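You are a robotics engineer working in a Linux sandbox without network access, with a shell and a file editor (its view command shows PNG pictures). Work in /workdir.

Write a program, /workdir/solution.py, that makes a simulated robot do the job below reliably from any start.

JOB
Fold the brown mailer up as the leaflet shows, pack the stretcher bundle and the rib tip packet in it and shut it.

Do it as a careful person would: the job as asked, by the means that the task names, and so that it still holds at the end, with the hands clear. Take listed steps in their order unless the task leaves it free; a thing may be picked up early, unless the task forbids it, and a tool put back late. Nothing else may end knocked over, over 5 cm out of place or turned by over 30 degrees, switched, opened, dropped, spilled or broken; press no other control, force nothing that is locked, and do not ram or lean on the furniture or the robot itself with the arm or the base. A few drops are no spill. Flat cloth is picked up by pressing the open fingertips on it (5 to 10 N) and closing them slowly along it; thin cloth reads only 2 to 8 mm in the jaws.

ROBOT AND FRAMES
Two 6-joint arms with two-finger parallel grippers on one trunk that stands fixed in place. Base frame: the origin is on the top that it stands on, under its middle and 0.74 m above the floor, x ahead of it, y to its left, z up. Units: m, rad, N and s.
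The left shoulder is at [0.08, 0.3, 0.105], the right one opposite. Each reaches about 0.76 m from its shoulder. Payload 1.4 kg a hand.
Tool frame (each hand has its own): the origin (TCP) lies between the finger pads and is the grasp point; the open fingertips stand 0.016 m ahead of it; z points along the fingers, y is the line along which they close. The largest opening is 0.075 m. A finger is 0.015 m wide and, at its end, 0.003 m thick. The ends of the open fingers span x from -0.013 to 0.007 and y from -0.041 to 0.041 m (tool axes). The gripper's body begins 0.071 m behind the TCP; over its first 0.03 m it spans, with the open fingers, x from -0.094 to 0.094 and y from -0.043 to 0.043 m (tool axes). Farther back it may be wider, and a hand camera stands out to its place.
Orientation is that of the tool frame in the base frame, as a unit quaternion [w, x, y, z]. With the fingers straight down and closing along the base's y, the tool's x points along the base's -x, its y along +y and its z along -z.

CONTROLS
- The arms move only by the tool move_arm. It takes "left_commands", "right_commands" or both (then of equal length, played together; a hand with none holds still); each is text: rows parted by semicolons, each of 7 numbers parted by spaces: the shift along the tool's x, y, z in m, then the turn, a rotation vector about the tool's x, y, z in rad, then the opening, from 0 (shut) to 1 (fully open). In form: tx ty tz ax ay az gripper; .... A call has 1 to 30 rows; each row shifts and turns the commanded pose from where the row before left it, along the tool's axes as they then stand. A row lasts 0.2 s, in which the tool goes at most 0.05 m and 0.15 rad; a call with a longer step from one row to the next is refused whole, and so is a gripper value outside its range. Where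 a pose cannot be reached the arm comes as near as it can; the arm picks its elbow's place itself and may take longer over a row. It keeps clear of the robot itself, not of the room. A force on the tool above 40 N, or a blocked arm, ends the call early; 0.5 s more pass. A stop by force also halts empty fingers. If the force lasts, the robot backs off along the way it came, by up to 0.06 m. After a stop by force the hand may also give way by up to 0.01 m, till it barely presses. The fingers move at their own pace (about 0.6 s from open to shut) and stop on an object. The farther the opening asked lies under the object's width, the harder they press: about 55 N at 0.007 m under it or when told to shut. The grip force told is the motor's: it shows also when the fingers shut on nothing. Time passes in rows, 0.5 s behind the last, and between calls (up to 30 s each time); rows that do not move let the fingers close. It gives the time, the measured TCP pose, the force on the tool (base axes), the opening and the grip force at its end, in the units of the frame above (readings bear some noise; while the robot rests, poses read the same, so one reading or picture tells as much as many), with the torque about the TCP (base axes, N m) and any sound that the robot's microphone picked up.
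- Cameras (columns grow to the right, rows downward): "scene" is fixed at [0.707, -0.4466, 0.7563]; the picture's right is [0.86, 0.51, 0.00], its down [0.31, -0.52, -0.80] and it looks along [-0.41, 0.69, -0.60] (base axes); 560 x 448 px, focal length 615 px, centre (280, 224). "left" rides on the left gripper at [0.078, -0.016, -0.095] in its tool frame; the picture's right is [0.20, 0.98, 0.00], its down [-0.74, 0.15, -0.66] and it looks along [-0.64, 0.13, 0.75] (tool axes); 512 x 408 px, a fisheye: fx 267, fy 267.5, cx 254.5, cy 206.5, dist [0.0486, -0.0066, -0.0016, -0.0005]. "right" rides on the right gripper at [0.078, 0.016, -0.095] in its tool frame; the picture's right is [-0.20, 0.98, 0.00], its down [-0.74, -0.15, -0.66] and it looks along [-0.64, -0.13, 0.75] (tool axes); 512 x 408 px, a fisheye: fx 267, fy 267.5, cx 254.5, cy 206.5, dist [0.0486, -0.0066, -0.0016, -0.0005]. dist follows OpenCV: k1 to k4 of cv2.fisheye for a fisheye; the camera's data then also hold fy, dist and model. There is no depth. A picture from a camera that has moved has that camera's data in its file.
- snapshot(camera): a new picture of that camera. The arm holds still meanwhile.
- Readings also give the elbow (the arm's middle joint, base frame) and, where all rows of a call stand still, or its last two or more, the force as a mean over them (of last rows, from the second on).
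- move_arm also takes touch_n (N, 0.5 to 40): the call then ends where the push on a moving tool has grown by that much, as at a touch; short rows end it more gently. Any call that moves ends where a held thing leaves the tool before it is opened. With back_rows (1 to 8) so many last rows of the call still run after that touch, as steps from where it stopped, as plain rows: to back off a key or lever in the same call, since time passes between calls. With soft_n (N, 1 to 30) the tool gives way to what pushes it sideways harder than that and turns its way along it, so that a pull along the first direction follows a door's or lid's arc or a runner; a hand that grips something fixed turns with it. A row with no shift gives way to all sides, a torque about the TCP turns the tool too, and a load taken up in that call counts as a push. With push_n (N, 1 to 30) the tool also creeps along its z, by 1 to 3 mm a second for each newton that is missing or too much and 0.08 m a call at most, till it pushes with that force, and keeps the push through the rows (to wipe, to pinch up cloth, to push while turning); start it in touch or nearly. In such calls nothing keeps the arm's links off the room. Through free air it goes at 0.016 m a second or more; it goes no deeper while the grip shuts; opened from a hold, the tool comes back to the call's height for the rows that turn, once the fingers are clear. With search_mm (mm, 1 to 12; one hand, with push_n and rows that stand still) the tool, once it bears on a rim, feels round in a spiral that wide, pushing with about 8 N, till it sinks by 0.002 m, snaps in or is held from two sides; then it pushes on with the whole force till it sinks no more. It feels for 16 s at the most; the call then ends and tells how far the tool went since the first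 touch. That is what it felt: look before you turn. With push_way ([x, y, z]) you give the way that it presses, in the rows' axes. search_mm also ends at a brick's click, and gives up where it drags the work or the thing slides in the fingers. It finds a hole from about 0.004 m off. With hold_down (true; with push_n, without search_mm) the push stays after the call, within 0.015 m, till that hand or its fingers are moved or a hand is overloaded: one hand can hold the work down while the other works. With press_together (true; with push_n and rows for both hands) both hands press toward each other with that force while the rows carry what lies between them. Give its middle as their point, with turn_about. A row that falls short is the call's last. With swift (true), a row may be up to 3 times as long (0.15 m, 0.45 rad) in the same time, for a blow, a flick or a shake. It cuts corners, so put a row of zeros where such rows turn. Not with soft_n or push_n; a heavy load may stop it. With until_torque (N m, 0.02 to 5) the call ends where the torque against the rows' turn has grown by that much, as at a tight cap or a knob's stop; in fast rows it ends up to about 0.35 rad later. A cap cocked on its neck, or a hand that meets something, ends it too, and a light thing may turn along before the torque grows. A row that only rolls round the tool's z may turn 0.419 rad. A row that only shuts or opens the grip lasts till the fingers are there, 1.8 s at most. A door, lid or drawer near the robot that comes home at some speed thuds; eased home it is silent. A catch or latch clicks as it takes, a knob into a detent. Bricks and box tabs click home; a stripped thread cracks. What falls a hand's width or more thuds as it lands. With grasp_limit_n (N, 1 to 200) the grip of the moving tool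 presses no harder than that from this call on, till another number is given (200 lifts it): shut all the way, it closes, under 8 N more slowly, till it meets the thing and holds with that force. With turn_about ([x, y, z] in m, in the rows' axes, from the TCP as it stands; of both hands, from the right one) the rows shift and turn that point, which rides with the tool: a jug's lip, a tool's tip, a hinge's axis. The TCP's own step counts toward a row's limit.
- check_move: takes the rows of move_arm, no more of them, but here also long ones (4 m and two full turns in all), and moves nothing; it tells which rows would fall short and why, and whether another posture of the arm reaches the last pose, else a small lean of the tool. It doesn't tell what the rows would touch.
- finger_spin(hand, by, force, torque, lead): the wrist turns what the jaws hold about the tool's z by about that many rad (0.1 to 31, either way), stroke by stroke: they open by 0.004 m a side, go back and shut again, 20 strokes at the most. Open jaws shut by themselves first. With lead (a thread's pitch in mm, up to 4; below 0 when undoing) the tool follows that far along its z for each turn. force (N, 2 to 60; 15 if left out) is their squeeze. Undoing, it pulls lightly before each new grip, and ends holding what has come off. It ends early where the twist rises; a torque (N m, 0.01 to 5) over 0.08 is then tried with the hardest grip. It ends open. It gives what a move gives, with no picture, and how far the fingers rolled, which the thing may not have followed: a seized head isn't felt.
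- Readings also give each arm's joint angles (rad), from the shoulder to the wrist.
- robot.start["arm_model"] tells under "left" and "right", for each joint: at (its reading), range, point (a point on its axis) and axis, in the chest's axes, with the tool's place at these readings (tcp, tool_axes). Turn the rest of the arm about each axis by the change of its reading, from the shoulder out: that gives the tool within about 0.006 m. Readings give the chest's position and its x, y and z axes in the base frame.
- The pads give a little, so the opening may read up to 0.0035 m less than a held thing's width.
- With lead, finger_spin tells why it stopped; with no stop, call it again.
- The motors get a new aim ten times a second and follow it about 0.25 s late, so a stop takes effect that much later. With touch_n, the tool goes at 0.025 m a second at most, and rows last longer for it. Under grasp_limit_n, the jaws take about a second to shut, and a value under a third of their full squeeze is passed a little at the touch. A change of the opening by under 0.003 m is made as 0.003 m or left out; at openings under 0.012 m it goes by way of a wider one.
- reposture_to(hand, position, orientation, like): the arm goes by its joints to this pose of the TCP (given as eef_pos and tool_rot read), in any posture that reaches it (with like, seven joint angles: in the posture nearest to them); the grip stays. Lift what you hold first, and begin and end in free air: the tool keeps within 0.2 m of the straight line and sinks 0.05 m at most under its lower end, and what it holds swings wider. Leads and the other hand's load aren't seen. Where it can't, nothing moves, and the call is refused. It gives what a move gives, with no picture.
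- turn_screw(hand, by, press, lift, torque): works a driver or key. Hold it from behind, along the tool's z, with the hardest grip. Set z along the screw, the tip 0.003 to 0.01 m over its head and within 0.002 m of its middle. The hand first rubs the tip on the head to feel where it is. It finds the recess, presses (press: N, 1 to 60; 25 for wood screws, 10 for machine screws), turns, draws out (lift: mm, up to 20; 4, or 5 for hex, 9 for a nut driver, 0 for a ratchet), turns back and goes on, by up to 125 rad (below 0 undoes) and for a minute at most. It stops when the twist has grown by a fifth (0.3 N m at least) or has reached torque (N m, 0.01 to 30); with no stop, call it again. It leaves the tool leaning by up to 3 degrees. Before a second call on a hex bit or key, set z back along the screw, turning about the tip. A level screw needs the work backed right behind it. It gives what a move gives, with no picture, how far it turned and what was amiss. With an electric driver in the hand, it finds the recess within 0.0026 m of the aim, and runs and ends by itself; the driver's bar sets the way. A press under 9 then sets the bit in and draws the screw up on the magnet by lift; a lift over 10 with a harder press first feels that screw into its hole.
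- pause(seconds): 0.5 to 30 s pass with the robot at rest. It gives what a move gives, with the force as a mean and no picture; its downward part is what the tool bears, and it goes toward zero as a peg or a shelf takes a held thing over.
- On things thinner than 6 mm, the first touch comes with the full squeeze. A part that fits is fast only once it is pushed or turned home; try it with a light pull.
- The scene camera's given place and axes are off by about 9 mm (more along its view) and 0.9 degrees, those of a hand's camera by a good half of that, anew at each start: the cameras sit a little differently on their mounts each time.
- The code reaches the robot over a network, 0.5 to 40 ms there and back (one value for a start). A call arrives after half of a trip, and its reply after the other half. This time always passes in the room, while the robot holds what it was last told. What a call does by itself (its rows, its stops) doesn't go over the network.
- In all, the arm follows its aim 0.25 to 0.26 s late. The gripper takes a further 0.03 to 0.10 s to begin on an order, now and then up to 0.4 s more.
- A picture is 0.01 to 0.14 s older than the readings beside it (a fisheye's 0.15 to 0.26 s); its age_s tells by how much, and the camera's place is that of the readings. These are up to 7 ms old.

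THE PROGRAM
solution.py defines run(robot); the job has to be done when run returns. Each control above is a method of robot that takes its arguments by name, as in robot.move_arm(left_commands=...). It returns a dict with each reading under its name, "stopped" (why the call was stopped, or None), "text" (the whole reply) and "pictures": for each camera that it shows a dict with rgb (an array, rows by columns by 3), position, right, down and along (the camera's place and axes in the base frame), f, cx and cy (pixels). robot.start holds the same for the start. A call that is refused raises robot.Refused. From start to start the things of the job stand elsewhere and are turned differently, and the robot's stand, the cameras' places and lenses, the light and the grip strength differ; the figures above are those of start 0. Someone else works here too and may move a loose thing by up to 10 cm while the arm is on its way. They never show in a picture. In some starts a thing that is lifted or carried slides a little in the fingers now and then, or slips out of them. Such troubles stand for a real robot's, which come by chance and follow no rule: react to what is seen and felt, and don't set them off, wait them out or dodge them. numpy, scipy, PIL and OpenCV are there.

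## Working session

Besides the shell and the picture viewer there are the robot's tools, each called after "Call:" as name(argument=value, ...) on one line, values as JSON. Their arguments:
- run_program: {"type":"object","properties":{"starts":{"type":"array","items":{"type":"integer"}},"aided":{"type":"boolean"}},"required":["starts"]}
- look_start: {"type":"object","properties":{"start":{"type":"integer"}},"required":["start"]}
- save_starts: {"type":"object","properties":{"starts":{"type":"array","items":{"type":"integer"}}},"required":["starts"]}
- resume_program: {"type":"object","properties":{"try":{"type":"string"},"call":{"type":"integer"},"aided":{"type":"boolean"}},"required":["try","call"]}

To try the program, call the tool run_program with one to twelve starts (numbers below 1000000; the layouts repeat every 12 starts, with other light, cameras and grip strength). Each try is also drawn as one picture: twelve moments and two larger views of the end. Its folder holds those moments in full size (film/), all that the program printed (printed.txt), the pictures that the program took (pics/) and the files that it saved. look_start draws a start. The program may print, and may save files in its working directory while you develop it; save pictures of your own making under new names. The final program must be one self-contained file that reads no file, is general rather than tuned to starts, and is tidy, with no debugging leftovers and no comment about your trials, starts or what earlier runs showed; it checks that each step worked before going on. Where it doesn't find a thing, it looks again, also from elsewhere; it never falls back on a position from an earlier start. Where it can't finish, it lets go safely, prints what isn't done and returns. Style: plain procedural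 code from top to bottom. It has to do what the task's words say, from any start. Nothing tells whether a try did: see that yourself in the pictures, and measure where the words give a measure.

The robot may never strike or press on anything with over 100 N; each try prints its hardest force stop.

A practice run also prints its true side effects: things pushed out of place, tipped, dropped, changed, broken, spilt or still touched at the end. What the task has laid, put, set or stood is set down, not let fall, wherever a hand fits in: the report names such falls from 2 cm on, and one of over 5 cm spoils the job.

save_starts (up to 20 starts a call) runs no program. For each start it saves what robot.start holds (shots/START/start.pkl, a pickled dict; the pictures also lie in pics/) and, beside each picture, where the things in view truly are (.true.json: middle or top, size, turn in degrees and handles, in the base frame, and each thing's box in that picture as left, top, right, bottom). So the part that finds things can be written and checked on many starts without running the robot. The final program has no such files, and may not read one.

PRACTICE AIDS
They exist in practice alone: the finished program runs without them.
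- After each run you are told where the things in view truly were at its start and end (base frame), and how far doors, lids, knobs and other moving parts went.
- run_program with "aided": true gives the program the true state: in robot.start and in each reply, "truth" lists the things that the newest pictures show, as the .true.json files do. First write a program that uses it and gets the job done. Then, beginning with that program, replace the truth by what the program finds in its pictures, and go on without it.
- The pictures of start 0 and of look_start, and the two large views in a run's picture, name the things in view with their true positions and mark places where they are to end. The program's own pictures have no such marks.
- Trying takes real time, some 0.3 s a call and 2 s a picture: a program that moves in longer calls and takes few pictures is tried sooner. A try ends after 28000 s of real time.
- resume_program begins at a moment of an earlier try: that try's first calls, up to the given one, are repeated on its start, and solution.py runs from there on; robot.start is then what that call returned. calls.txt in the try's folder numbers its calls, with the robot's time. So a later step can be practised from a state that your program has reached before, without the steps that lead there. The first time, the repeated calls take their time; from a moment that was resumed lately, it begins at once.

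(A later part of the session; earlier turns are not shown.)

```bash
cd /workdir && cat src/70_goods.py src/80_lid.py src/85_steps.py src/90_run.py
```

```text
# ---------------------------------------------------------------- the goods

# Each good's size and that of its coloured mark (m), its x in the mailer (mm), and the hand's lean as it lays it there.
Good = namedtuple('Good', 'size mark place lean')
GOODS = {'rib tip packet': Good(V(0.07, 0.045, 0.019), V(0.07, 0.018), -19, 13),
         'stretcher bundle': Good(V(0.144, 0.022, 0.018), V(0.058, 0.022), 23, -5)}
BOARD = 0.009


def patches(strength, levels):
    """The outlines of what stands out in a map, for several ideas of how much it has to."""
    for level in levels:
        shown = cv2.morphologyEx(np.uint8(strength > level), cv2.MORPH_CLOSE, np.ones((5, 5)))
        yield from cv2.findContours(shown, cv2.RETR_EXTERNAL, cv2.CHAIN_APPROX_SIMPLE)[0]


def spot_good(name, view, floor=BOARD):
    """A good's pose, from its mark: the packet's red stripe or the bundle's yellow band. None if it does not show."""
    size, mark = GOODS[name][:2]
    top, cell, packet = floor + size[2], 0.0015, 'packet' in name
    rgb, points = from_above(view, top, cell)
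    r, g, b = np.moveaxis(rgb, -1, 0) / (rgb.sum(-1) + 30)
    strength = (r - g) * (r - g > 2 * (g - b)) if packet else (g - b - 0.03) * (r - g > -0.02)
    best = (1, None)
    for contour in patches(strength * (points[..., 0] < G.edge + 0.02) * (points[..., 0] > -0.08), (0.11, 0.135, 0.16, 0.19, 0.23)):
        m = cv2.moments(cv2.convexHull(contour))
        if m['m00'] * cell ** 2 < mark.prod() / 3:
            continue
        spread, axes = np.linalg.eigh(np.array([[m['mu02'], m['mu11']], [m['mu11'], m['mu20']]]) / m['m00'])
        middle = points[0, 0] + cell * V(m['m01'], m['m10'], 0) / m['m00']
        B = Rz(np.arctan2(axes[1, 1], axes[0, 1]))
        flank = 0 if packet else size[2] * (view.p - middle) @ B[:, 1] / (view.p - middle)[2]
        misfit = np.linalg.norm(cell * (np.sqrt(12 * spread[::-1]) + 1) - mark - V(0, abs(flank))) / 0.018

        # Beside the stripe lies a white label, and on both sides of the band the black rods.
        beside = np.array([(x, s * 0.02, 0) if packet else (s * 0.05, x / 8, 0) for s in (1, -1) for x in (-0.025, 0.025)])
        near, own = (sample(view.rgb, project(view, middle + spots[None] @ B.T))[0] for spots in (beside, 0.4 * beside * X))
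        tint = (np.ptp(near, axis=1) / (near.max(1) + 20)).reshape(2, 2).mean(1)
        light = near.sum(1).reshape(2, 2).mean(1) / (own.sum(1).mean() + 1)
        if misfit < best[0] and (tint.min() < 0.3 and light[tint.argmin()] > 0.95 if packet else light.min() < 0.55 and light.max() < 0.9):
            aside = np.sign(tint[1] - tint[0]) * (size[1] - mark[1]) if packet else -flank
            best = misfit, (middle + aside / 2 * B[:, 1] - size[2] / 2 * Z, B)
    return best[1]


def lookouts():
    """Hands and aims from which the whole table in front of the robot can be searched."""
    return [(h, Aim(*for_hand(h, V(x, y, 0.15), downward(heading, 5)), 1.0))
            for x, y, heading in ((0.26, -0.5, -45), (0.12, -0.53, -90), (0.27, -0.15, 140)) for h in SIDE]


def search_good(name):
    """Find a good with the scene camera, or else with the hands' cameras."""
    seen = spot_good(name, look('scene'))
    for h, aim in lookouts():
        if not seen and clearance(h, ik(h, aim.p, aim.R), 1.0, things_in_the_way()) > 0.01:
            swing(h, aim)
            seen = spot_good(name, look(h)) or spot_good(name, look('scene'))
            park(h)
    if not seen:
        raise Failed('the %s is nowhere to be seen' % name)
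    G.goods[name] = seen


def find_goods():
    """Find the goods, and by them their board."""
    for name in GOODS:
        search_good(name)
    a, b = (pose[0] * [1, 1, 0] for pose in G.goods.values())
    along = unit(b - a)
    G.board = np.array([(*(p + side * np.cross(Z, along) + BOARD / 2 * Z), BOARD / 2)
                        for p in np.linspace(a - 0.035 * along, b + 0.086 * along, 22) for side in np.linspace(-0.05, 0.05, 9)])


def gripping(pose, pitch, along, grip=None):
    """The aim that holds a good across its width, the fingertips just above its underside."""
    c, B = pose
    R = B @ Ry(rad(180 - pitch))
    return Aim(c + B @ V(along, 0, -0.007) - R @ TIP, R, grip)


def packed_pose(name, way):
    """The pose in which a good meets the mailer's floor, its length pointing to the left (1) or right (-1)."""
    (size, _, x, lean), (c, B) = GOODS[name], G.box
    point = V(x / 1000, -way * (0.072 - size[0] / 2) / 2, CARD + size[2] / 2 + size[1] / 2 * abs(sind(lean)))
    return c + B @ point, B @ Ry(rad(lean)) @ Rz(rad(90 * way))


def picking(h, pose, hold):
    """The balls that an arm fills on its way down to a good."""
    aim = gripping(pose, *hold)
    return np.vstack([fine_balls(h, ik(h, aim.p + height * Z, aim.R), 1.0) for height in (0, 0.04, 0.085)])


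def best_grip(name, obstacles):
    """The hand, its hold on a good and the way round to lay it that leave the arm most room."""
    (c, B), found = G.goods[name], []
    holds = [(0, 0), (10, 0), (20, 0)] if 'packet' in name else [(0, -0.03), (5, -0.015), (12, 0), (20, 0), (20, 0.015), (25, 0.03)]
    for h, turn, hold, way in itertools.product(SIDE, (0, np.pi), holds, (1, -1)):
        pose = c, B @ Rz(turn)
        aims = gripping(pose, *hold), gripping(packed_pose(name, way), *hold)
        spare = [room(h, shifted(aim, height * Z)) for aim in aims for height in (0, 0.085)]
        spare += [3 * gap(picking(h, pose, hold), obstacles) - 0.02]
        found.append((min(*spare, 0.05) - abs(hold[1]) / 3 - abs(hold[0] - 12) / 3000, h, pose, hold, way))
    return max(found, key=lambda f: f[0])[1:]


def packing_place():
    """Where the mailer is in easy reach, and out of the way of the hand that picks up a good."""
    g = OTHER[G.first]
    hands = np.vstack([picking(*best_grip(name, G.board - V(0, 0, 1, 0))[:3]) for name in G.goods])
    return find_place(lid_place(G.first, -15), [(g, holding(g))], avoid=hands)


def hover_over(name):
    """Bring a hand over a good and look, until it is seen right below."""
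    h = None
    for _ in range(6):
        before, (h, pose, hold, way) = h, best_grip(name, mailer_balls())
        if before not in (None, h):
            park(before)
        swing(h, shifted(gripping(pose, *hold, 1.0), 0.07 * Z))
        seen = spot_good(name, look(h))
        G.goods[name] = seen or pose
        if not seen:
            park(h)
            search_good(name)
        elif np.linalg.norm(seen[0] - pose[0]) < 0.012 and abs(seen[1][:, 0] @ pose[1][:, 0]) > cosd(10):
            return h, (seen[0], seen[1] @ Rz(np.pi * (seen[1][:, 0] @ pose[1][:, 0] < 0))), hold, way
    raise Failed('no hand could get over the %s' % name)


def is_held(h, name):
    return abs(width(h) - GOODS[name].size[1] + 0.001) < 0.006


def pick_up(h, name, pose, hold):
    """Feel for what the good lies on, grip it just above that and lift it."""
    aim = gripping(pose, *hold, min(1.0, GOODS[name].size[1] / 0.075 + 0.4))
    go(h, shifted(aim, 0.025 * Z), step=0.02)
    aim = shifted(aim, (G.aim[h].p - tool(h)[0]) * [1, 1, 0])
    go(h, shifted(aim, -0.009 * Z), step=0.008)
    st('down', h)
    rise = tool(h)[0][2] - aim.p[2]
    if rise < 0.008:
        go(h, shifted(aim, (rise + 0.002) * Z))
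        set_grip(h, 0, grasp_limit_n=30)
    if rise >= 0.008 or not is_held(h, name):
        set_grip(h, aim.grip)
    G.carried = h, name, G.aim[h]
    go(h, shifted(G.aim[h], 0.085 * Z), step=0.02)
    return is_held(h, name)


def lay_in(h, name, hold, way):
    """Carry a good over the mailer, lower it to the floor and let go."""
    aim = gripping(packed_pose(name, way), *hold)
    swing(h, backed(aim, 0.1), GOODS[name].size[0] / 2 + abs(hold[1]))
    if not is_held(h, name):
        return
    sight(h)
    aim = gripping(packed_pose(name, way), *hold)
    go(h, backed(aim, 0.06), step=0.015)
    aim = shifted(aim, (G.aim[h].p - tool(h)[0]) * [1, 1, 0])
    go(h, shifted(aim, -0.003 * Z), step=0.01)
    st('laid', h)
    set_grip(h, (width(h) + 0.008) / 0.075)
    go(h, backed(aim, 0.09), step=0.015)


def is_packed(name):
    (c, B), (p, R), size = G.box, G.goods[name], GOODS[name].size
    reach = np.abs(B.T @ (p - c)) + np.abs(B.T @ R) @ size / 2
    print('reach', reach.round(3), (B.T @ (p - c)).round(3))  # dbg
    return reach[0] < 0.056 and reach[1] < 0.092


def finger_room(name):
    """How much room the other good leaves for the open fingers beside this one, up to what they need."""
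    (c, B), reach = G.goods[name], GOODS[name].size[1] / 2 + 0.016
    fingers = np.array([(*(c + side * reach * B[:, 1]), 0.004) for side in (-1, 1)])
    return min([0.004] + [gap(fingers, good_balls(other)) for other in G.goods if other != name])


def pack_good():
    """Pack one more good: the packet first, unless the bundle lies in the fingers' way."""
    view = look('scene')
    G.goods = {name: spot_good(name, view) or pose for name, pose in G.goods.items()}
    set_down_at(OTHER[G.first], packing_place())
    for _ in range(5):
        name = max(G.goods, key=finger_room)
        h, pose, hold, way = hover_over(name)
        dbg_good(name, h, hold, way, pose)  # dbg
        if name == max(G.goods, key=finger_room) and pick_up(h, name, pose, hold):
            lay_in(h, name, hold, way)
        G.carried = None
        set_grip(h, G.grip[h] or 0.5, grasp_limit_n=200)
        seen = spot_good(name, look(h), CARD)
        G.goods[name] = seen or pose
        park(h)
        if not seen:
            search_good(name)
        observe()
        if is_packed(name):
            del G.goods[name]
            return
    raise Failed('the %s could not be laid in the mailer' % name)


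# ---------------------------------------------------------------- the lid

def on_lid(h, grip=None, press=0.0):
    """The aim that pinches the upright lid across its flat wing."""
    return on_box(h, (-54, -62, 116), pointing(90, 42, 180), grip, -press * Z, tip=TIP)


def by_front_finger(h, point, opening, R, push=ZERO):
    """The aim that puts the fingertip nearer to the front wall at a point (mm)."""
    return on_box(h, point, R, opening / 75, push, tip=TIP + np.sign(R[0, 1]) * opening / 2000 * Y)


def tuck_way(h):
    """One finger pushes the tuck flap over; not far, since its spring is to hold the lid shut.

    The lid gives way to the push, so the finger goes ahead by a lead (mm)."""
    aims = []
    for angle, opening, lead in ((-30, 45, 0), (0, 45, 1), (25, 55, 8), (50, 66, 13), (75, 70, 10), (96, 70, 3),
                                 *((angle, 70, 0) for angle in range(104, 145, 8))):
        out, ahead = V(sind(angle), 0, cosd(angle)), V(cosd(angle), 0, -sind(angle))
        push = np.interp(angle, (0, 25, 75), (0, 5, 4)) * ahead
        aims.append(by_front_finger(h, V(lead - 54, -35, 169.5) + 42 * out, opening, pointing(90, 52, 0), push))
    return aims


def tuck_angle(h, p, R):
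    """How far the front fingertip of a tool pose has pushed the tuck flap over, with the lid upright."""
    c, B = G.box
    x, _, z = B.T @ (p + R @ (TIP + np.sign(B[:, 0] @ R[:, 1]) * width(h) / 2 * Y) - c) - V(-0.054, 0, 0.1695)
    print('   tuck angle %.0f r %.0f' % (deg(np.arctan2(x, z)) + 3, 1000 * np.hypot(x, z)))  # dbg
    return deg(np.arctan2(x, z)) + 3 if np.hypot(x, z) > 0.033 else 0


def wing_way(h):
    """The same for a wing, which is then pinched flat against the lid."""
    aims = []
    for angle, opening, lead in ((-28, 40, 0), (0, 40, 2), (25, 50, 10), (50, 60, 14), (75, 66, 13), (100, 62, 6),
                                 (120, 50, 0), (140, 35, 0), (160, 19, 0), (175, 0, 0)):
        out, ahead = V(sind(angle), -cosd(angle), 0), V(cosd(angle), sind(angle), 0)
        push = 12 * spring(max(angle, 0)) * ahead * [angle < 130, 1, 1]
        aims.append(by_front_finger(h, V(lead - 54, -89.4, 114) + 41 * out - 3 * ahead, opening, pointing(90, 42, 180), push))
    return aims


def lid_point(lid, y, reach):
    """A point on the lid's outside, `reach` mm from its hinge."""
    return V(-54, y, 64.5) + Ry(rad(lid)) @ V(-1.5, 0, reach)


def astride(h, lid, opening, tilt, push):
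    """The aim with the rear fingertip on the lid's outside and the other one beyond the tuck flap's crease."""
    R = Ry(rad(tilt)) @ pointing(90, 47, 0)
    return on_box(h, lid_point(lid, -15, 63), R, opening / 75, -push * Z, tip=TIP - np.sign(R[0, 1]) * opening / 2000 * Y)


def lid_place(h, heading, y=0.0):
    return placed(h, min(0.27, G.edge - 0.055), y, heading)


def fold_tuck(h):
    g = OTHER[h]
    work = [(g, holding(g)), (g, on_lid(g)), (g, backed(on_lid(g), 0.085)), *((h, aim) for aim in tuck_way(h)[::4])]
    set_down_at(g, find_place(lid_place(h, -15), work))
    take(g, lambda: on_lid(g, 0.45), distance=0.085)
    G.holder = g
    go(g, on_lid(g, press=8))
    st('lid held', g)
    swing(h, shifted(tuck_way(h)[0], 0.055 * Z))
    sight(h)
    way = tuck_way(h)
    go(h, way[0], step=0.02)
    go(h, *way[1:4], step=0.01)
    st('tuck', h)
    folded = follow(h, way[4:], lambda p, R: tuck_angle(h, p, R) > 112)
    go(h, *(aim._replace(force=ZERO) for aim in (way[6], way[4], way[3], way[2], backed(way[2], 0.02))), step=0.015)
    G.folds['tuck'] = 60
    park(h)
    leave(g, 0.085)
    if not folded:
        raise Failed('the finger did not get round with the tuck flap')
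    expect({'tuck': 60})


def fold_wing(h):
    g = OTHER[h]
    work = [(g, holding(g)), (h, beside(h, wing_way(h)[0], 45, 5)), *((h, aim) for aim in wing_way(h)[::3])]
    hold_at(g, find_place(lid_place(h, 20), work))
    swing(h, beside(h, wing_way(h)[0], 45, 5))
    sight(h)
    way = wing_way(h)
    go(h, way[0], step=0.02)
    st('behind', h)
    go(h, *way[1:7], step=0.01)
    st('wing', h)
    go(h, *way[7:], step=0.006)
    st('flat', h)
    pinched = width(h)
    go(h, *(aim._replace(force=aim.force / 4) for aim in way[-2:3:-1]), beside(h, way[4]._replace(force=ZERO), 45, 5), step=0.015)
    G.folds[h + ' wing'] = 89
    park(h)
    if not 0.005 < pinched < 0.012:
        raise Failed('the fingers have missed the wing')
    expect({h + ' wing': 89})


def on_tuck(h, lid, tuck, opening, radius=43, lead=0):
    """The aim with one fingertip on the tuck flap and the other one behind the lid; with a lead it pushes the lid too."""
    L, R = Ry(rad(lid)), Ry(rad(lid + tuck))
    point = lid_point(lid, -15, 105) + (1.5 + lead) * L @ X + R @ V(-2, 0, radius)
    push = np.interp(tuck, (65, 110), (0, 3)) * R @ X + (lead > 0) * L @ V(1 + spring(lid) / 0.063, 0, -1.5)
    return by_front_finger(h, point, opening, Ry(rad(lid - 31)) @ pointing(90, 47, 0), push)


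def lowering(h, lids):
    """The tuck flap goes ever deeper between the fingers as the lid comes down, which keeps the mailer on the table."""
    return [on_tuck(h, lid, np.interp(lid, (5, 52), (92, 112)), 52 if lid < 40 else 49, lead=6) for lid in lids]


def lid_angle(h, p, R):
    """How far round the lid's hinge the rear fingertip of a tool pose is."""
    c, B = G.box
    x, _, z = B.T @ (p + R @ (TIP - np.sign(B[:, 0] @ R[:, 1]) * width(h) / 2 * Y) - c) - V(-0.054, 0, 0.0645)
    print('   lid angle %.0f r %.0f' % (deg(np.arctan2(x, z)) + 1.5, 1000 * np.hypot(x, z)))  # dbg
    return deg(np.arctan2(x, z)) + 1.5


def lower_lid(h):
    """Take lid and tuck flap between the fingertips, bend the flap in and bring its end down behind the front wall."""
    swing(h, shifted(on_tuck(h, G.folds['lid'], 50, 60, 47), 0.03 * Z))
    sight(h, 'tuck')
    lids = np.linspace(G.folds['lid'], np.clip(G.folds['lid'], 4, 34), 4)
    go(h, *(on_tuck(h, *step) for step in zip(lids, (50, 65, 80, 92), (60, 60, 60, 56), (47, 47, 46, 44))), step=0.008)
    st('arc', h)
    follow(h, lowering(h, np.arange(lids[-1] + 4, 45, 6)))
    box = G.box
    G.folds.update(lid=42, tuck=110)
    if not observe('lid', 'tuck') or not 0.012 < gap_between(box, G.box)[0] < 0.05:
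        G.box = box
    if not follow(h, lowering(h, (46, 52, 58, 62, 65, 65, 65)), lambda p, R: lid_angle(h, p, R) > 67):
        raise Failed('the lid did not come down')


def shut_lid(h):
    g = OTHER[h]
    if G.folds['lid'] < 65:
        work = [(g, holding(g)), (h, on_tuck(h, 0, 50, 60)), (h, *lowering(h, [65])), (h, astride(h, 91, 70, 0, 0))]
        set_down_at(g, find_place(lid_place(h, -2, 0.035), work))
        lower_lid(h)
        way = [astride(h, 70, 49, 29, 5), astride(h, 72, 50, 20, 6)]
    else:
        swing(h, shifted(astride(h, 60, 70, 0, 0), 0.03 * Z))
        way = []
    way += [astride(h, *step) for step in ((74, 58, 10, 6), (78, 66, 0, 7), (85, 70, 0, 8), (91, 70, 0, 9), (91, 70, 0, 12))]
    follow(h, way, lambda p, R: lid_angle(h, p, R) > 99)
    go(h, *(astride(h, lid, 70, 0, 0) for lid in (88, 70, 45)), shifted(astride(h, 45, 70, 0, 0), 0.08 * Z), step=0.012)
    G.folds.update(lid=20, tuck=60)         # the way home has to pass a lid that sprang open, too
    park(h)
    G.reply = G.robot.pause(seconds=3)
    G.folds.update(lid=90, tuck=90)
    find_mailer('lid')
    if G.folds['lid'] < 74:
        G.folds['tuck'] = 60
        raise Failed('the lid does not stay shut')


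# ---------------------------------------------------------------- the job

def let_go():
    """Put back what is carried, release the mailer and park both hands."""
    for h in sorted(SIDE, key=lambda h: h == G.holder):
        try:
            G.aim[h] = Aim(*tool(h))
            if G.carried and G.carried[0] == h and is_held(*G.carried[:2]):
                swing(h, shifted(G.carried[2], 0.085 * Z), 0.09)
                go(h, G.carried[2], step=0.015)
                set_grip(h, (width(h) + 0.02) / 0.075)
            if np.linalg.norm(G.aim[h].p - parked(h).p) > 0.03:
                leave(h)
            anchor(h, parked(h))
        except (Failed, G.robot.Refused) as trouble:
            print('The %s hand could not draw back: %s' % (h, trouble))
    G.holder = G.carried = None


def find_mailer(*names):
    """Find the mailer and some of its folds with the scene camera, or else with the hands' cameras."""
    found = observe(*names)
    for (x, heading), h in itertools.product(((0.3, 100), (0.38, 120)), SIDE):
        if not found:
            swing(h, shifted(Aim(*for_hand(h, V(x, -0.3, 0.14), downward(heading, 25)), 1.0), G.box[0] * Y))
            found = locate(h, names, False)
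            park(h)
    if not found:
        raise Failed('the mailer is nowhere to be seen')


def steps():
    """The steps in the leaflet's order: what each is for, its function and argument, and the folds that it moves."""
    h, g = G.first, OTHER[G.first]
    found = [('the front wall', fold_front, (), ['front']), ('the back wall', fold_back, (), ['back'])]
    for k in (h, g):
        found += [('the %s ears' % k, fold_ears, [k], ['back', k + ' front ear', k + ' back ear']),
                  ('the %s flap' % k, lift_flap, [k], [k + ' front ear', k + ' back ear', k + ' outer']),
                  ('the %s side wall' % k, lock_side, [k], ['back', k + ' outer', k + ' top', k + ' inner'])]
    found += [('the %s good' % which, pack_good, (), []) for which in ('first', 'second')]
    found += [('the tuck flap', fold_tuck, [h], ['tuck'])]
    found += [('the %s wing' % k, fold_wing, [k], [k + ' wing']) for k in (g, h)]
    return found + [('the lid', shut_lid, [h], ['lid', 'tuck'])]


def attempt(what, step, arguments, names):
    for left in range(3, -1, -1):
        try:
            return step(*arguments)
        except (Failed, G.robot.Refused) as trouble:
            print('Trouble with %s: %s.' % (what, trouble))
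            st('FAILED', *SIDE)
            if not left:
                raise
        let_go()
        find_mailer(*names)


def run(robot):
    undone = ['the mailer']
    try:
        wake(robot)
        calibrate()
        find_goods()
        undone = [step[0] for step in steps()]
        for step in steps():
            attempt(*step)
            undone.pop(0)
        print('The mailer is folded, packed and shut.')
    except Exception as trouble:
        print('Stopped, since %s. Not done: %s.' % (trouble, ', '.join(undone)))
        let_go()
```

```bash
cd /workdir && awk '$1>=255' runs/088_start61/log.txt | cut -c1-260 | head -90
```

```text
   est err mm [-4.8  0.2  0. ] deg [0.  0.  0.1]
edge 0.301 left {'left': 50, 'right': 50} [[0.4, 1.1, -0.4, 1.0, 1.2, -2.8], [0.4, -0.1, 0.8, 0.2, 0.5, -3.0]]
   place [  0. -20.   0.] 0 -20
drag 0.058 41.0
drag 0.03 20.1
drag 0.014 9.3
drag 0.004 2.0
   place [  0. -20.   0.] 0 -20
   place [10.  0.  0.] -5 -14
   place [0. 0. 0.] -5 -10
   place [10.  0.  0.] -5 -14
   place [0. 0. 0.] -5 -10
   place [10.  0.  0.] -5 -14
   place [10.  0.  0.] -14 -32
   place [10.  0.  0.] -14 -32
   place [10.  0.  0.] 0 -10
   place [  0. -60.   0.] -5 -62
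   place [  0. -60.   0.] -5 -62
   place [  0. -60.   0.] -5 -62
   place [0. 0. 0.] -10 -20
   place [  10. -100.    0.] 10 -123
   259 S 240/315 m0.02 moved 0 err [0 0 0] -0.2 
rib tip packet right (20, 0) 1 [-5.6  6.6 -0.5]
263 down box 253,-95,0 th 24 | | r tip [ 43 250  15] err [ 2  0 12] 1deg w74.9
   268 R 100/112 m0.09 moved 3 err [-1 -2  0] -0.3  dq [ 0.  -0.3 -0.3  0.2  0.1  0.7]
270 laid box 253,-95,0 th 24 | | r tip [-18 -18  13] err [ 4 -3  6] 1deg w43.6
   276 S 246/310 m0.05 moved 1 err [1 0 0] -0.9 
reach [0.155 0.755 0.022] [0.126 0.715 0.012]
rib tip packet right (20, 0) 1 [-0.4 -4.4  0.5]
288 down box 246,-100,6 th 21 pitch -6 roll -0 |bw=83 l=-7 Rwt=81 | r tip [-15 -27  18] err [16  1 16] 4deg w73.9
   293 R 52/70 m0.08 moved 37 err [-4 -5  0] 2.7  dq [-0.   0.1  0.1  0.   0.4 -0.1]
Trouble with the first good: the mailer is not where it should be.
293 FAILED box 227,-114,0 th 19 |fw=89 bw=89 Lfe=90? Lbe=90? Low=90 Lwt=83 Liw=96 Rfe=90 Rbe=90? Row=90 Rwt=81 Riw=98 | l tip [253 585 116] err [1 1 1] 1deg w74.8 | r tip [ 36 -43 102] err [-1 -1  0] 1deg w43.2
   302 S 304/360 m0.05 moved 4 err [1 1 0] -0.1 
   place [-20.  40.   0.] -19 -306
   306 R 188/251 m0.02 moved 3 err [ 1 -2  0] 0.5  dq [ 0.   0.2  0.2 -0.3  0.1  0.3]
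307 before pinch box 223,-116,0 th 19 | | r tip [ 57 -45  36] err [ 2 -2  4] 1deg w37.2
   310 S 197/273 m0.06 moved 6 err [1 0 0] -0.4 
   314 S 268/344 m0.05 moved 0 err [1 0 0] 0.4 
rib tip packet left (20, 0) -1 [1.4 3.  5.5]
323 down box 229,36,0 th -3 |bw=87 l=-4 | l tip [  4 -19  19] err [ 6 -3 17] 2deg w74.2
   328 L 97/104 m0.10 moved 3 err [4 0 0] -0.0  dq [ 0.  -0.2 -0.3 -0.1 -0.  -0.1]
330 laid box 225,39,0 th -3 |bw=89 | l tip [-18  23  26] err [ 4  6 19] 1deg w43.1
   337 S 275/349 m0.05 moved 4 err [1 1 0] 0.0 
reach [0.039 0.056 0.022] [-0.015  0.02   0.012]
337 == 8 the first good done t=769 box 224,39,0 th -3 |fw=89? bw=89? Lfe=90? Lbe=90? Low=90 Lwt=83 Liw=96 Rfe=90? Rbe=90? Row=90? Rwt=81? Riw=98?
   place [  0. -30.   0.] 0 -30
   340 R 192/249 m0.01 moved 3 err [-1 -2  0] 0.1  dq [-0.   0.3  0.2 -0.2  0.3 -0. ]
341 before pinch box 224,39,0 th -3 | | r tip [ 55 -42  37] err [0 1 5] 1deg w37.7
   344 S 204/236 m0.05 moved 8 err [1 0 0] -0.5 
   348 S 260/300 m0.05 moved 1 err [0 0 0] -1.1 
stretcher bundle left (12, 0) -1 [-4.1  1.1 -0. ]
Trouble with the second good: a move ended early: row 1 (row 1: the arm would meet the robot's body; short by 0.028 m and 0.052 rad).
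355 FAILED box 244,-22,0 th 15 |fw=90 bw=89 Lfe=90 Lbe=90 Low=90 Lwt=83 Liw=96 Rfe=90? Rbe=90? Row=90? Rwt=82? Riw=98? | l tip [-140  221   49] err [0 0 0] 0deg w52.0 | r tip [-120 -479  114] err [ 1  1 -1] 1deg w33.5
   362 S 265/301 m0.05 moved 0 err [0 0 0] -1.1 
   place [  0. -30.   0.] 0 -30
stretcher bundle left (12, 0) -1 [-3.2  3.  -0. ]
Trouble with the second good: a move ended early: row 1 (row 1: the arm would meet the robot's body; short by 0.03 m and 0.035 rad).
step[0]; attempt(*step); save('%d %s'%(k,step[0]))
                   ~~~~~~~^^^^^^^
  File "solution.py", line 1967, in attempt
    print('Trouble with %s: %s.' % (what, trouble))
    ~~~~~^^^^^^^^^^^^^^^^^^^^^^^^^^^^^^^^^^^^^^^^^^
  File "solution.py", line 2039, in print
    if G.reply['time_s']>limit or len(troubles)>getattr(D,'patience',4): raise RuntimeError('enough')
                                                                         ^^^^^^^^^^^^^^^^^^^^^^^^^^^^
RuntimeError: enough
372 FAILED box 244,-22,0 th 15 |fw=90 bw=89 Lfe=90 Lbe=90 Low=90 Lwt=83 Liw=96 Rfe=90? Rbe=90? Row=90? Rwt=82? Riw=98? | l tip [-142  219   39] err [0 0 0] 0deg w52.0 | r tip [-120 -480  114] err [ 1  0 -1] 1deg w33.5
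```

```bash
cd /workdir && cat dev/c1.py && cat dev/dbg.py && cd dev && python3 c1.py 088_start61 262 296
```

```text
import sys; sys.path.insert(0,'/workdir/dev')
from N import *
L=load(sys.argv[1]); ns=[int(a) for a in sys.argv[2:]]
ims=[s['camera']['rgb'] for s in L['shots'] if ns[0]<=s['n']<=ns[1]]
print([(s['n'],s['name']) for s in L['shots'] if ns[0]<=s['n']<=ns[1]])
sheet(ims,3,size=(408,510))
# ---- practice wrapper (never in the final program)
import pickle, traceback
D=SimpleNamespace(shown={},n=0,truth={},log=[],shots=[])
SHORT={'front':'fw','back':'bw','lid':'l','tuck':'lt','front ear':'fe','back ear':'be','outer':'ow','top':'wt','inner':'iw','wing':'lw'}
LONG={'front':'front wall','back':'back wall','lid':'lid','tuck':'tuck flap','front ear':'front ear','back ear':'back ear','outer':'outer wall','top':'wall top','inner':'inner wall','wing':'lid wing'}
def tname(k):
    s,_,r=k.partition(' ')
    return 'brown mailer '+(OTHER[s]+' '+LONG[r] if s in SIDE else LONG.get(k,''))
def sname(k):
    s,_,r=k.partition(' '); return s[0].upper()+SHORT[r] if s in SIDE else SHORT[k]
def note(r):
    for t in r.get('truth') or []: D.truth[t['name']]=dict(t,n=D.n)
def strip(r): return {k:v for k,v in r.items() if k not in('pictures',)}
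class Spy:
    def __init__(s,r): s.r=r; s.start=r.start; s.Refused=r.Refused; note(r.start)
    def __getattr__(s,name):
        def f(**k):
            D.n+=1; r=getattr(s.r,name)(**k); note(r)
            if name=='snapshot':
                c=k['camera']; D.shots.append(dict(n=D.n,name=c,camera=r['pictures'][c],truth=dict(D.truth),state=state(),tag=getattr(D,'tag',''),obs=getattr(D,'obs',None)))
            else:
                D.log.append(dict(n=D.n,name=name,r=strip(r),command=dict(getattr(G,'command',{})),truth=dict(D.truth)))
                for kk,v in r.items():
                    if v and ('reach' in kk or kk=='stopped' or 'sound' in kk or 'heard' in kk): print('  !',D.n,kk,str(v)[:160])
            return r
        return f
def state(): return pickle.loads(pickle.dumps({k:(strip(v) if k=='reply' else {h:tuple(a) for h,a in v.items()} if k=='aim' else None if k=='carried' else v) for k,v in G.__dict__.items() if k!='robot'}))
def true_box():
    m=D.truth['brown mailer']; R=Rz(rad(m['yaw']-90)); A=[];B=[]
    for k in ('front','back','lid','tuck','left outer','right outer','left top','right top','left inner','right inner'):
        t=D.truth.get(tname(k))
        if t and t.get('n')==m.get('n'): A.append(t['axis']); B.append(PANELS[k].axis)
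    if m['tilt']>0 and len(A)>1 and np.linalg.matrix_rank(np.array(B))>1: R=Rotation.align_vectors(A,B)[0].as_matrix()
    p=V(*m['centre'])-R@V(0,0,0.0015)+getattr(G,'dbg_shift',0)
    if m['centre'][2]<0.0025: p[2]=0
    return p,R
def true_folds(): return {k:D.truth[tname(k)]['now'] for k in PANELS if k!='bottom' and tname(k) in D.truth}
def use_truth(): G.box=true_box(); G.folds=true_folds()
def st(tag='',*hands):
    s='%d %s'%(D.n,tag)
    if D.truth:
        c,B=true_box(); s+=' box %d,%d,%d th %.0f'%(*(1000*c).round(),heading_of(B))+(' pitch %.0f roll %.0f'%(-deg(B[2,0]),deg(B[2,1])) if B[2,2]<0.9998 else '')+' |'
        s+=' '.join('%s=%.0f%s'%(sname(k),a,'?'*(D.truth[tname(k)].get('n',0)<D.n)) for k,a in true_folds().items() if abs(a)>1.5 and (tag.startswith('==') or tag=='FAILED' or abs(a-D.shown.get(k,0))>1.5))
        D.shown.update({k:a for k,a in true_folds().items() if abs(a-D.shown.get(k,0))>1.5})
    for h in hands:
        p,R=tool(h); c,B=G.box or (ZERO,np.eye(3)); a=G.aim[h]
        s+=' | %s tip %s err %s %.0fdeg w%.1f'%(h[0],(B.T@(p+R@TIP-c)*1000).round().astype(int),(B.T@(p-a.p)*1000).round().astype(int),deg(np.linalg.norm(turn_of(R@a.R.T))),1000*width(h))
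    print(s)
def chk():
    c,B=true_box(); print('   est err mm',((G.box[0]-c)*1000).round(1),'deg',deg(turn_of(G.box[1]@B.T)).round(1))
def dbg_good(name,h,hold,way,pose):
    print(name,h,hold,way,(1000*(pose[0]-D.truth[name]['centre']-G.dbg_shift)).round(1) if name in D.truth else '')
def info():
    G.dbg_shift=0
    if D.truth: chk(); G.dbg_shift=(G.box[0]-true_box()[0])*[1,1,0]
    print('edge',round(G.edge,3),G.first,G.parking,[deg(G.offset[h]).round(1).tolist() for h in SIDE])
def save(tag):
    pickle.dump(dict(state(),n=D.n,truth=D.truth),open('s%d.pkl'%D.n,'wb')); st('== '+tag+' done t=%.0f'%G.reply['time_s'])
def practice(robot,first=0,last=99,resume=None,extra=[],limit=1500):
    global print
    import builtins
    out=open('log.txt','w'); troubles=[]
    def print(*a):
        builtins.print(*a,file=out,flush=True)
        if str(a[0]).startswith('Trouble'):
            troubles.append('%d %s'%(D.n,a[0][13:]))
            if G.reply['time_s']>limit or len(troubles)>getattr(D,'patience',4): raise RuntimeError('enough')
    robot=Spy(robot); D.live=True; end='all done'
    try:
        if resume:
            if '*' in resume:
                import glob
                resume=[f[14:-4] for f in sorted(glob.glob('/workdir/runs/%s.pkl'%resume)) for r in [pickle.load(open(f,'rb'))['reply']] if abs(r['time_s']-robot.start['time_s'])<0.3 and np.allclose(r['left_eef_pos']+r['right_eef_pos'],list(robot.start['left_eef_pos'])+list(robot.start['right_eef_pos']),atol=2e-3)][-1]; print('resume',resume)
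            s=pickle.load(open('/workdir/runs/%s.pkl'%resume,'rb')); D.n=s.pop('n'); D.truth={**s.pop('truth'),**D.truth}; G.__dict__.update(s); G.robot=robot
            G.aim={h:Aim(*a) for h,a in G.aim.items()}; G.parking=s.get('parking',dict(left=50,right=50))
        else:
            D.tag='start'; wake(robot); calibrate(); info(); find_goods(); save('start')
        for k,step in list(enumerate(steps()))[first:last]:
            D.tag=step[0]; attempt(*step); save('%d %s'%(k,step[0]))
        for step in extra: D.tag=step.__name__; step(); save(D.tag)
    except Exception as e: print(traceback.format_exc()[-500:]); st('FAILED','left','right'); end='FAILED in %s: %r'%(D.tag,e)
    finally: builtins.print(end,D.n,troubles); pickle.dump(dict(log=D.log,shots=D.shots),open('log.pkl','wb'))

_locate=locate
def locate(camera,names,tilted):
    """vision, compared with the truth"""
    D.obs=(camera,names,tilted); before=G.box
    f=_locate(camera,names,tilted); D.obs=None
    if not getattr(D,'live',False): return f
    s='   %d %s'%(D.n,camera[0].upper())+(' %d/%d m%.2f'%(f.support,f.traced,f.missing) if f else ' NOT FOUND '+' '.join('%d/%d m%.2f'%(f.support,f.traced,f.missing) for f in D.tries))
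    if f: s+=' moved %.0f'%(1000*np.linalg.norm(G.box[0]-before[0]))
    if f and D.truth:
        c,B=true_box(); F=true_folds()
        s+=' err %s %.1f '%(((G.box[0]-c)*1000).round().astype(int),deg(turn_of(G.box[1]@B.T))[2])+' '.join('%s%+.0f'%(sname(n),G.folds[n]-v) for n,v in F.items() if abs(G.folds[n]-v)>(3 if n in names else 9))
    if f and camera in SIDE: s+=' dq %s'%deg(f.offset).round(1)
    print(s); return f
def rewind(robot,run,call):
    """the state right after a call in the middle of a step"""
    L=pickle.load(open('/workdir/runs/%s/log.pkl'%run,'rb')); s=[s for s in L['shots'] if s['n']<=call][-1]
    G.__dict__.update(s['state']); G.aim={h:Aim(*a) for h,a in G.aim.items()}; G.parking=s['state'].get('parking',dict(left=50,right=50))
    if s['obs']:
        class Still:
            def snapshot(self,camera): return dict(pictures={camera:s['camera']})
        G.robot=Still(); f=_locate(*s['obs'])
        if f and s['name'] in SIDE: G.offset[s['name']]=G.offset[s['name']]+f.offset
    e=[e for e in L['log'] if e['n']<=call][-1]; G.reply=e['r']; G.command=dict(e['command']); G.robot=robot; D.n=call; D.truth={**e['truth'],**D.truth}
    for h in SIDE:
        if np.linalg.norm(G.command[h][0]-s['state']['command'][h][0])>1e-4: G.aim[h]=Aim(*tool(h))
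def trial(robot,run,call,*jobs):
    global print
    import builtins
    out=open('log.txt','w')
    def print(*a): builtins.print(*a,file=out,flush=True)
    robot=Spy(robot); rewind(robot,run,call); D.live=True; D.tag='trial'
    try:
        for job in jobs: job()
    except Exception as e: print(traceback.format_exc()[-500:]); st('FAILED','left','right')
    finally: pickle.dump(dict(log=D.log,shots=D.shots),open('log.pkl','wb'))
[(268, 'right'), (274, 'right'), (276, 'scene'), (278, 'left'), (280, 'scene'), (284, 'right'), (286, 'right'), (293, 'right')]
```

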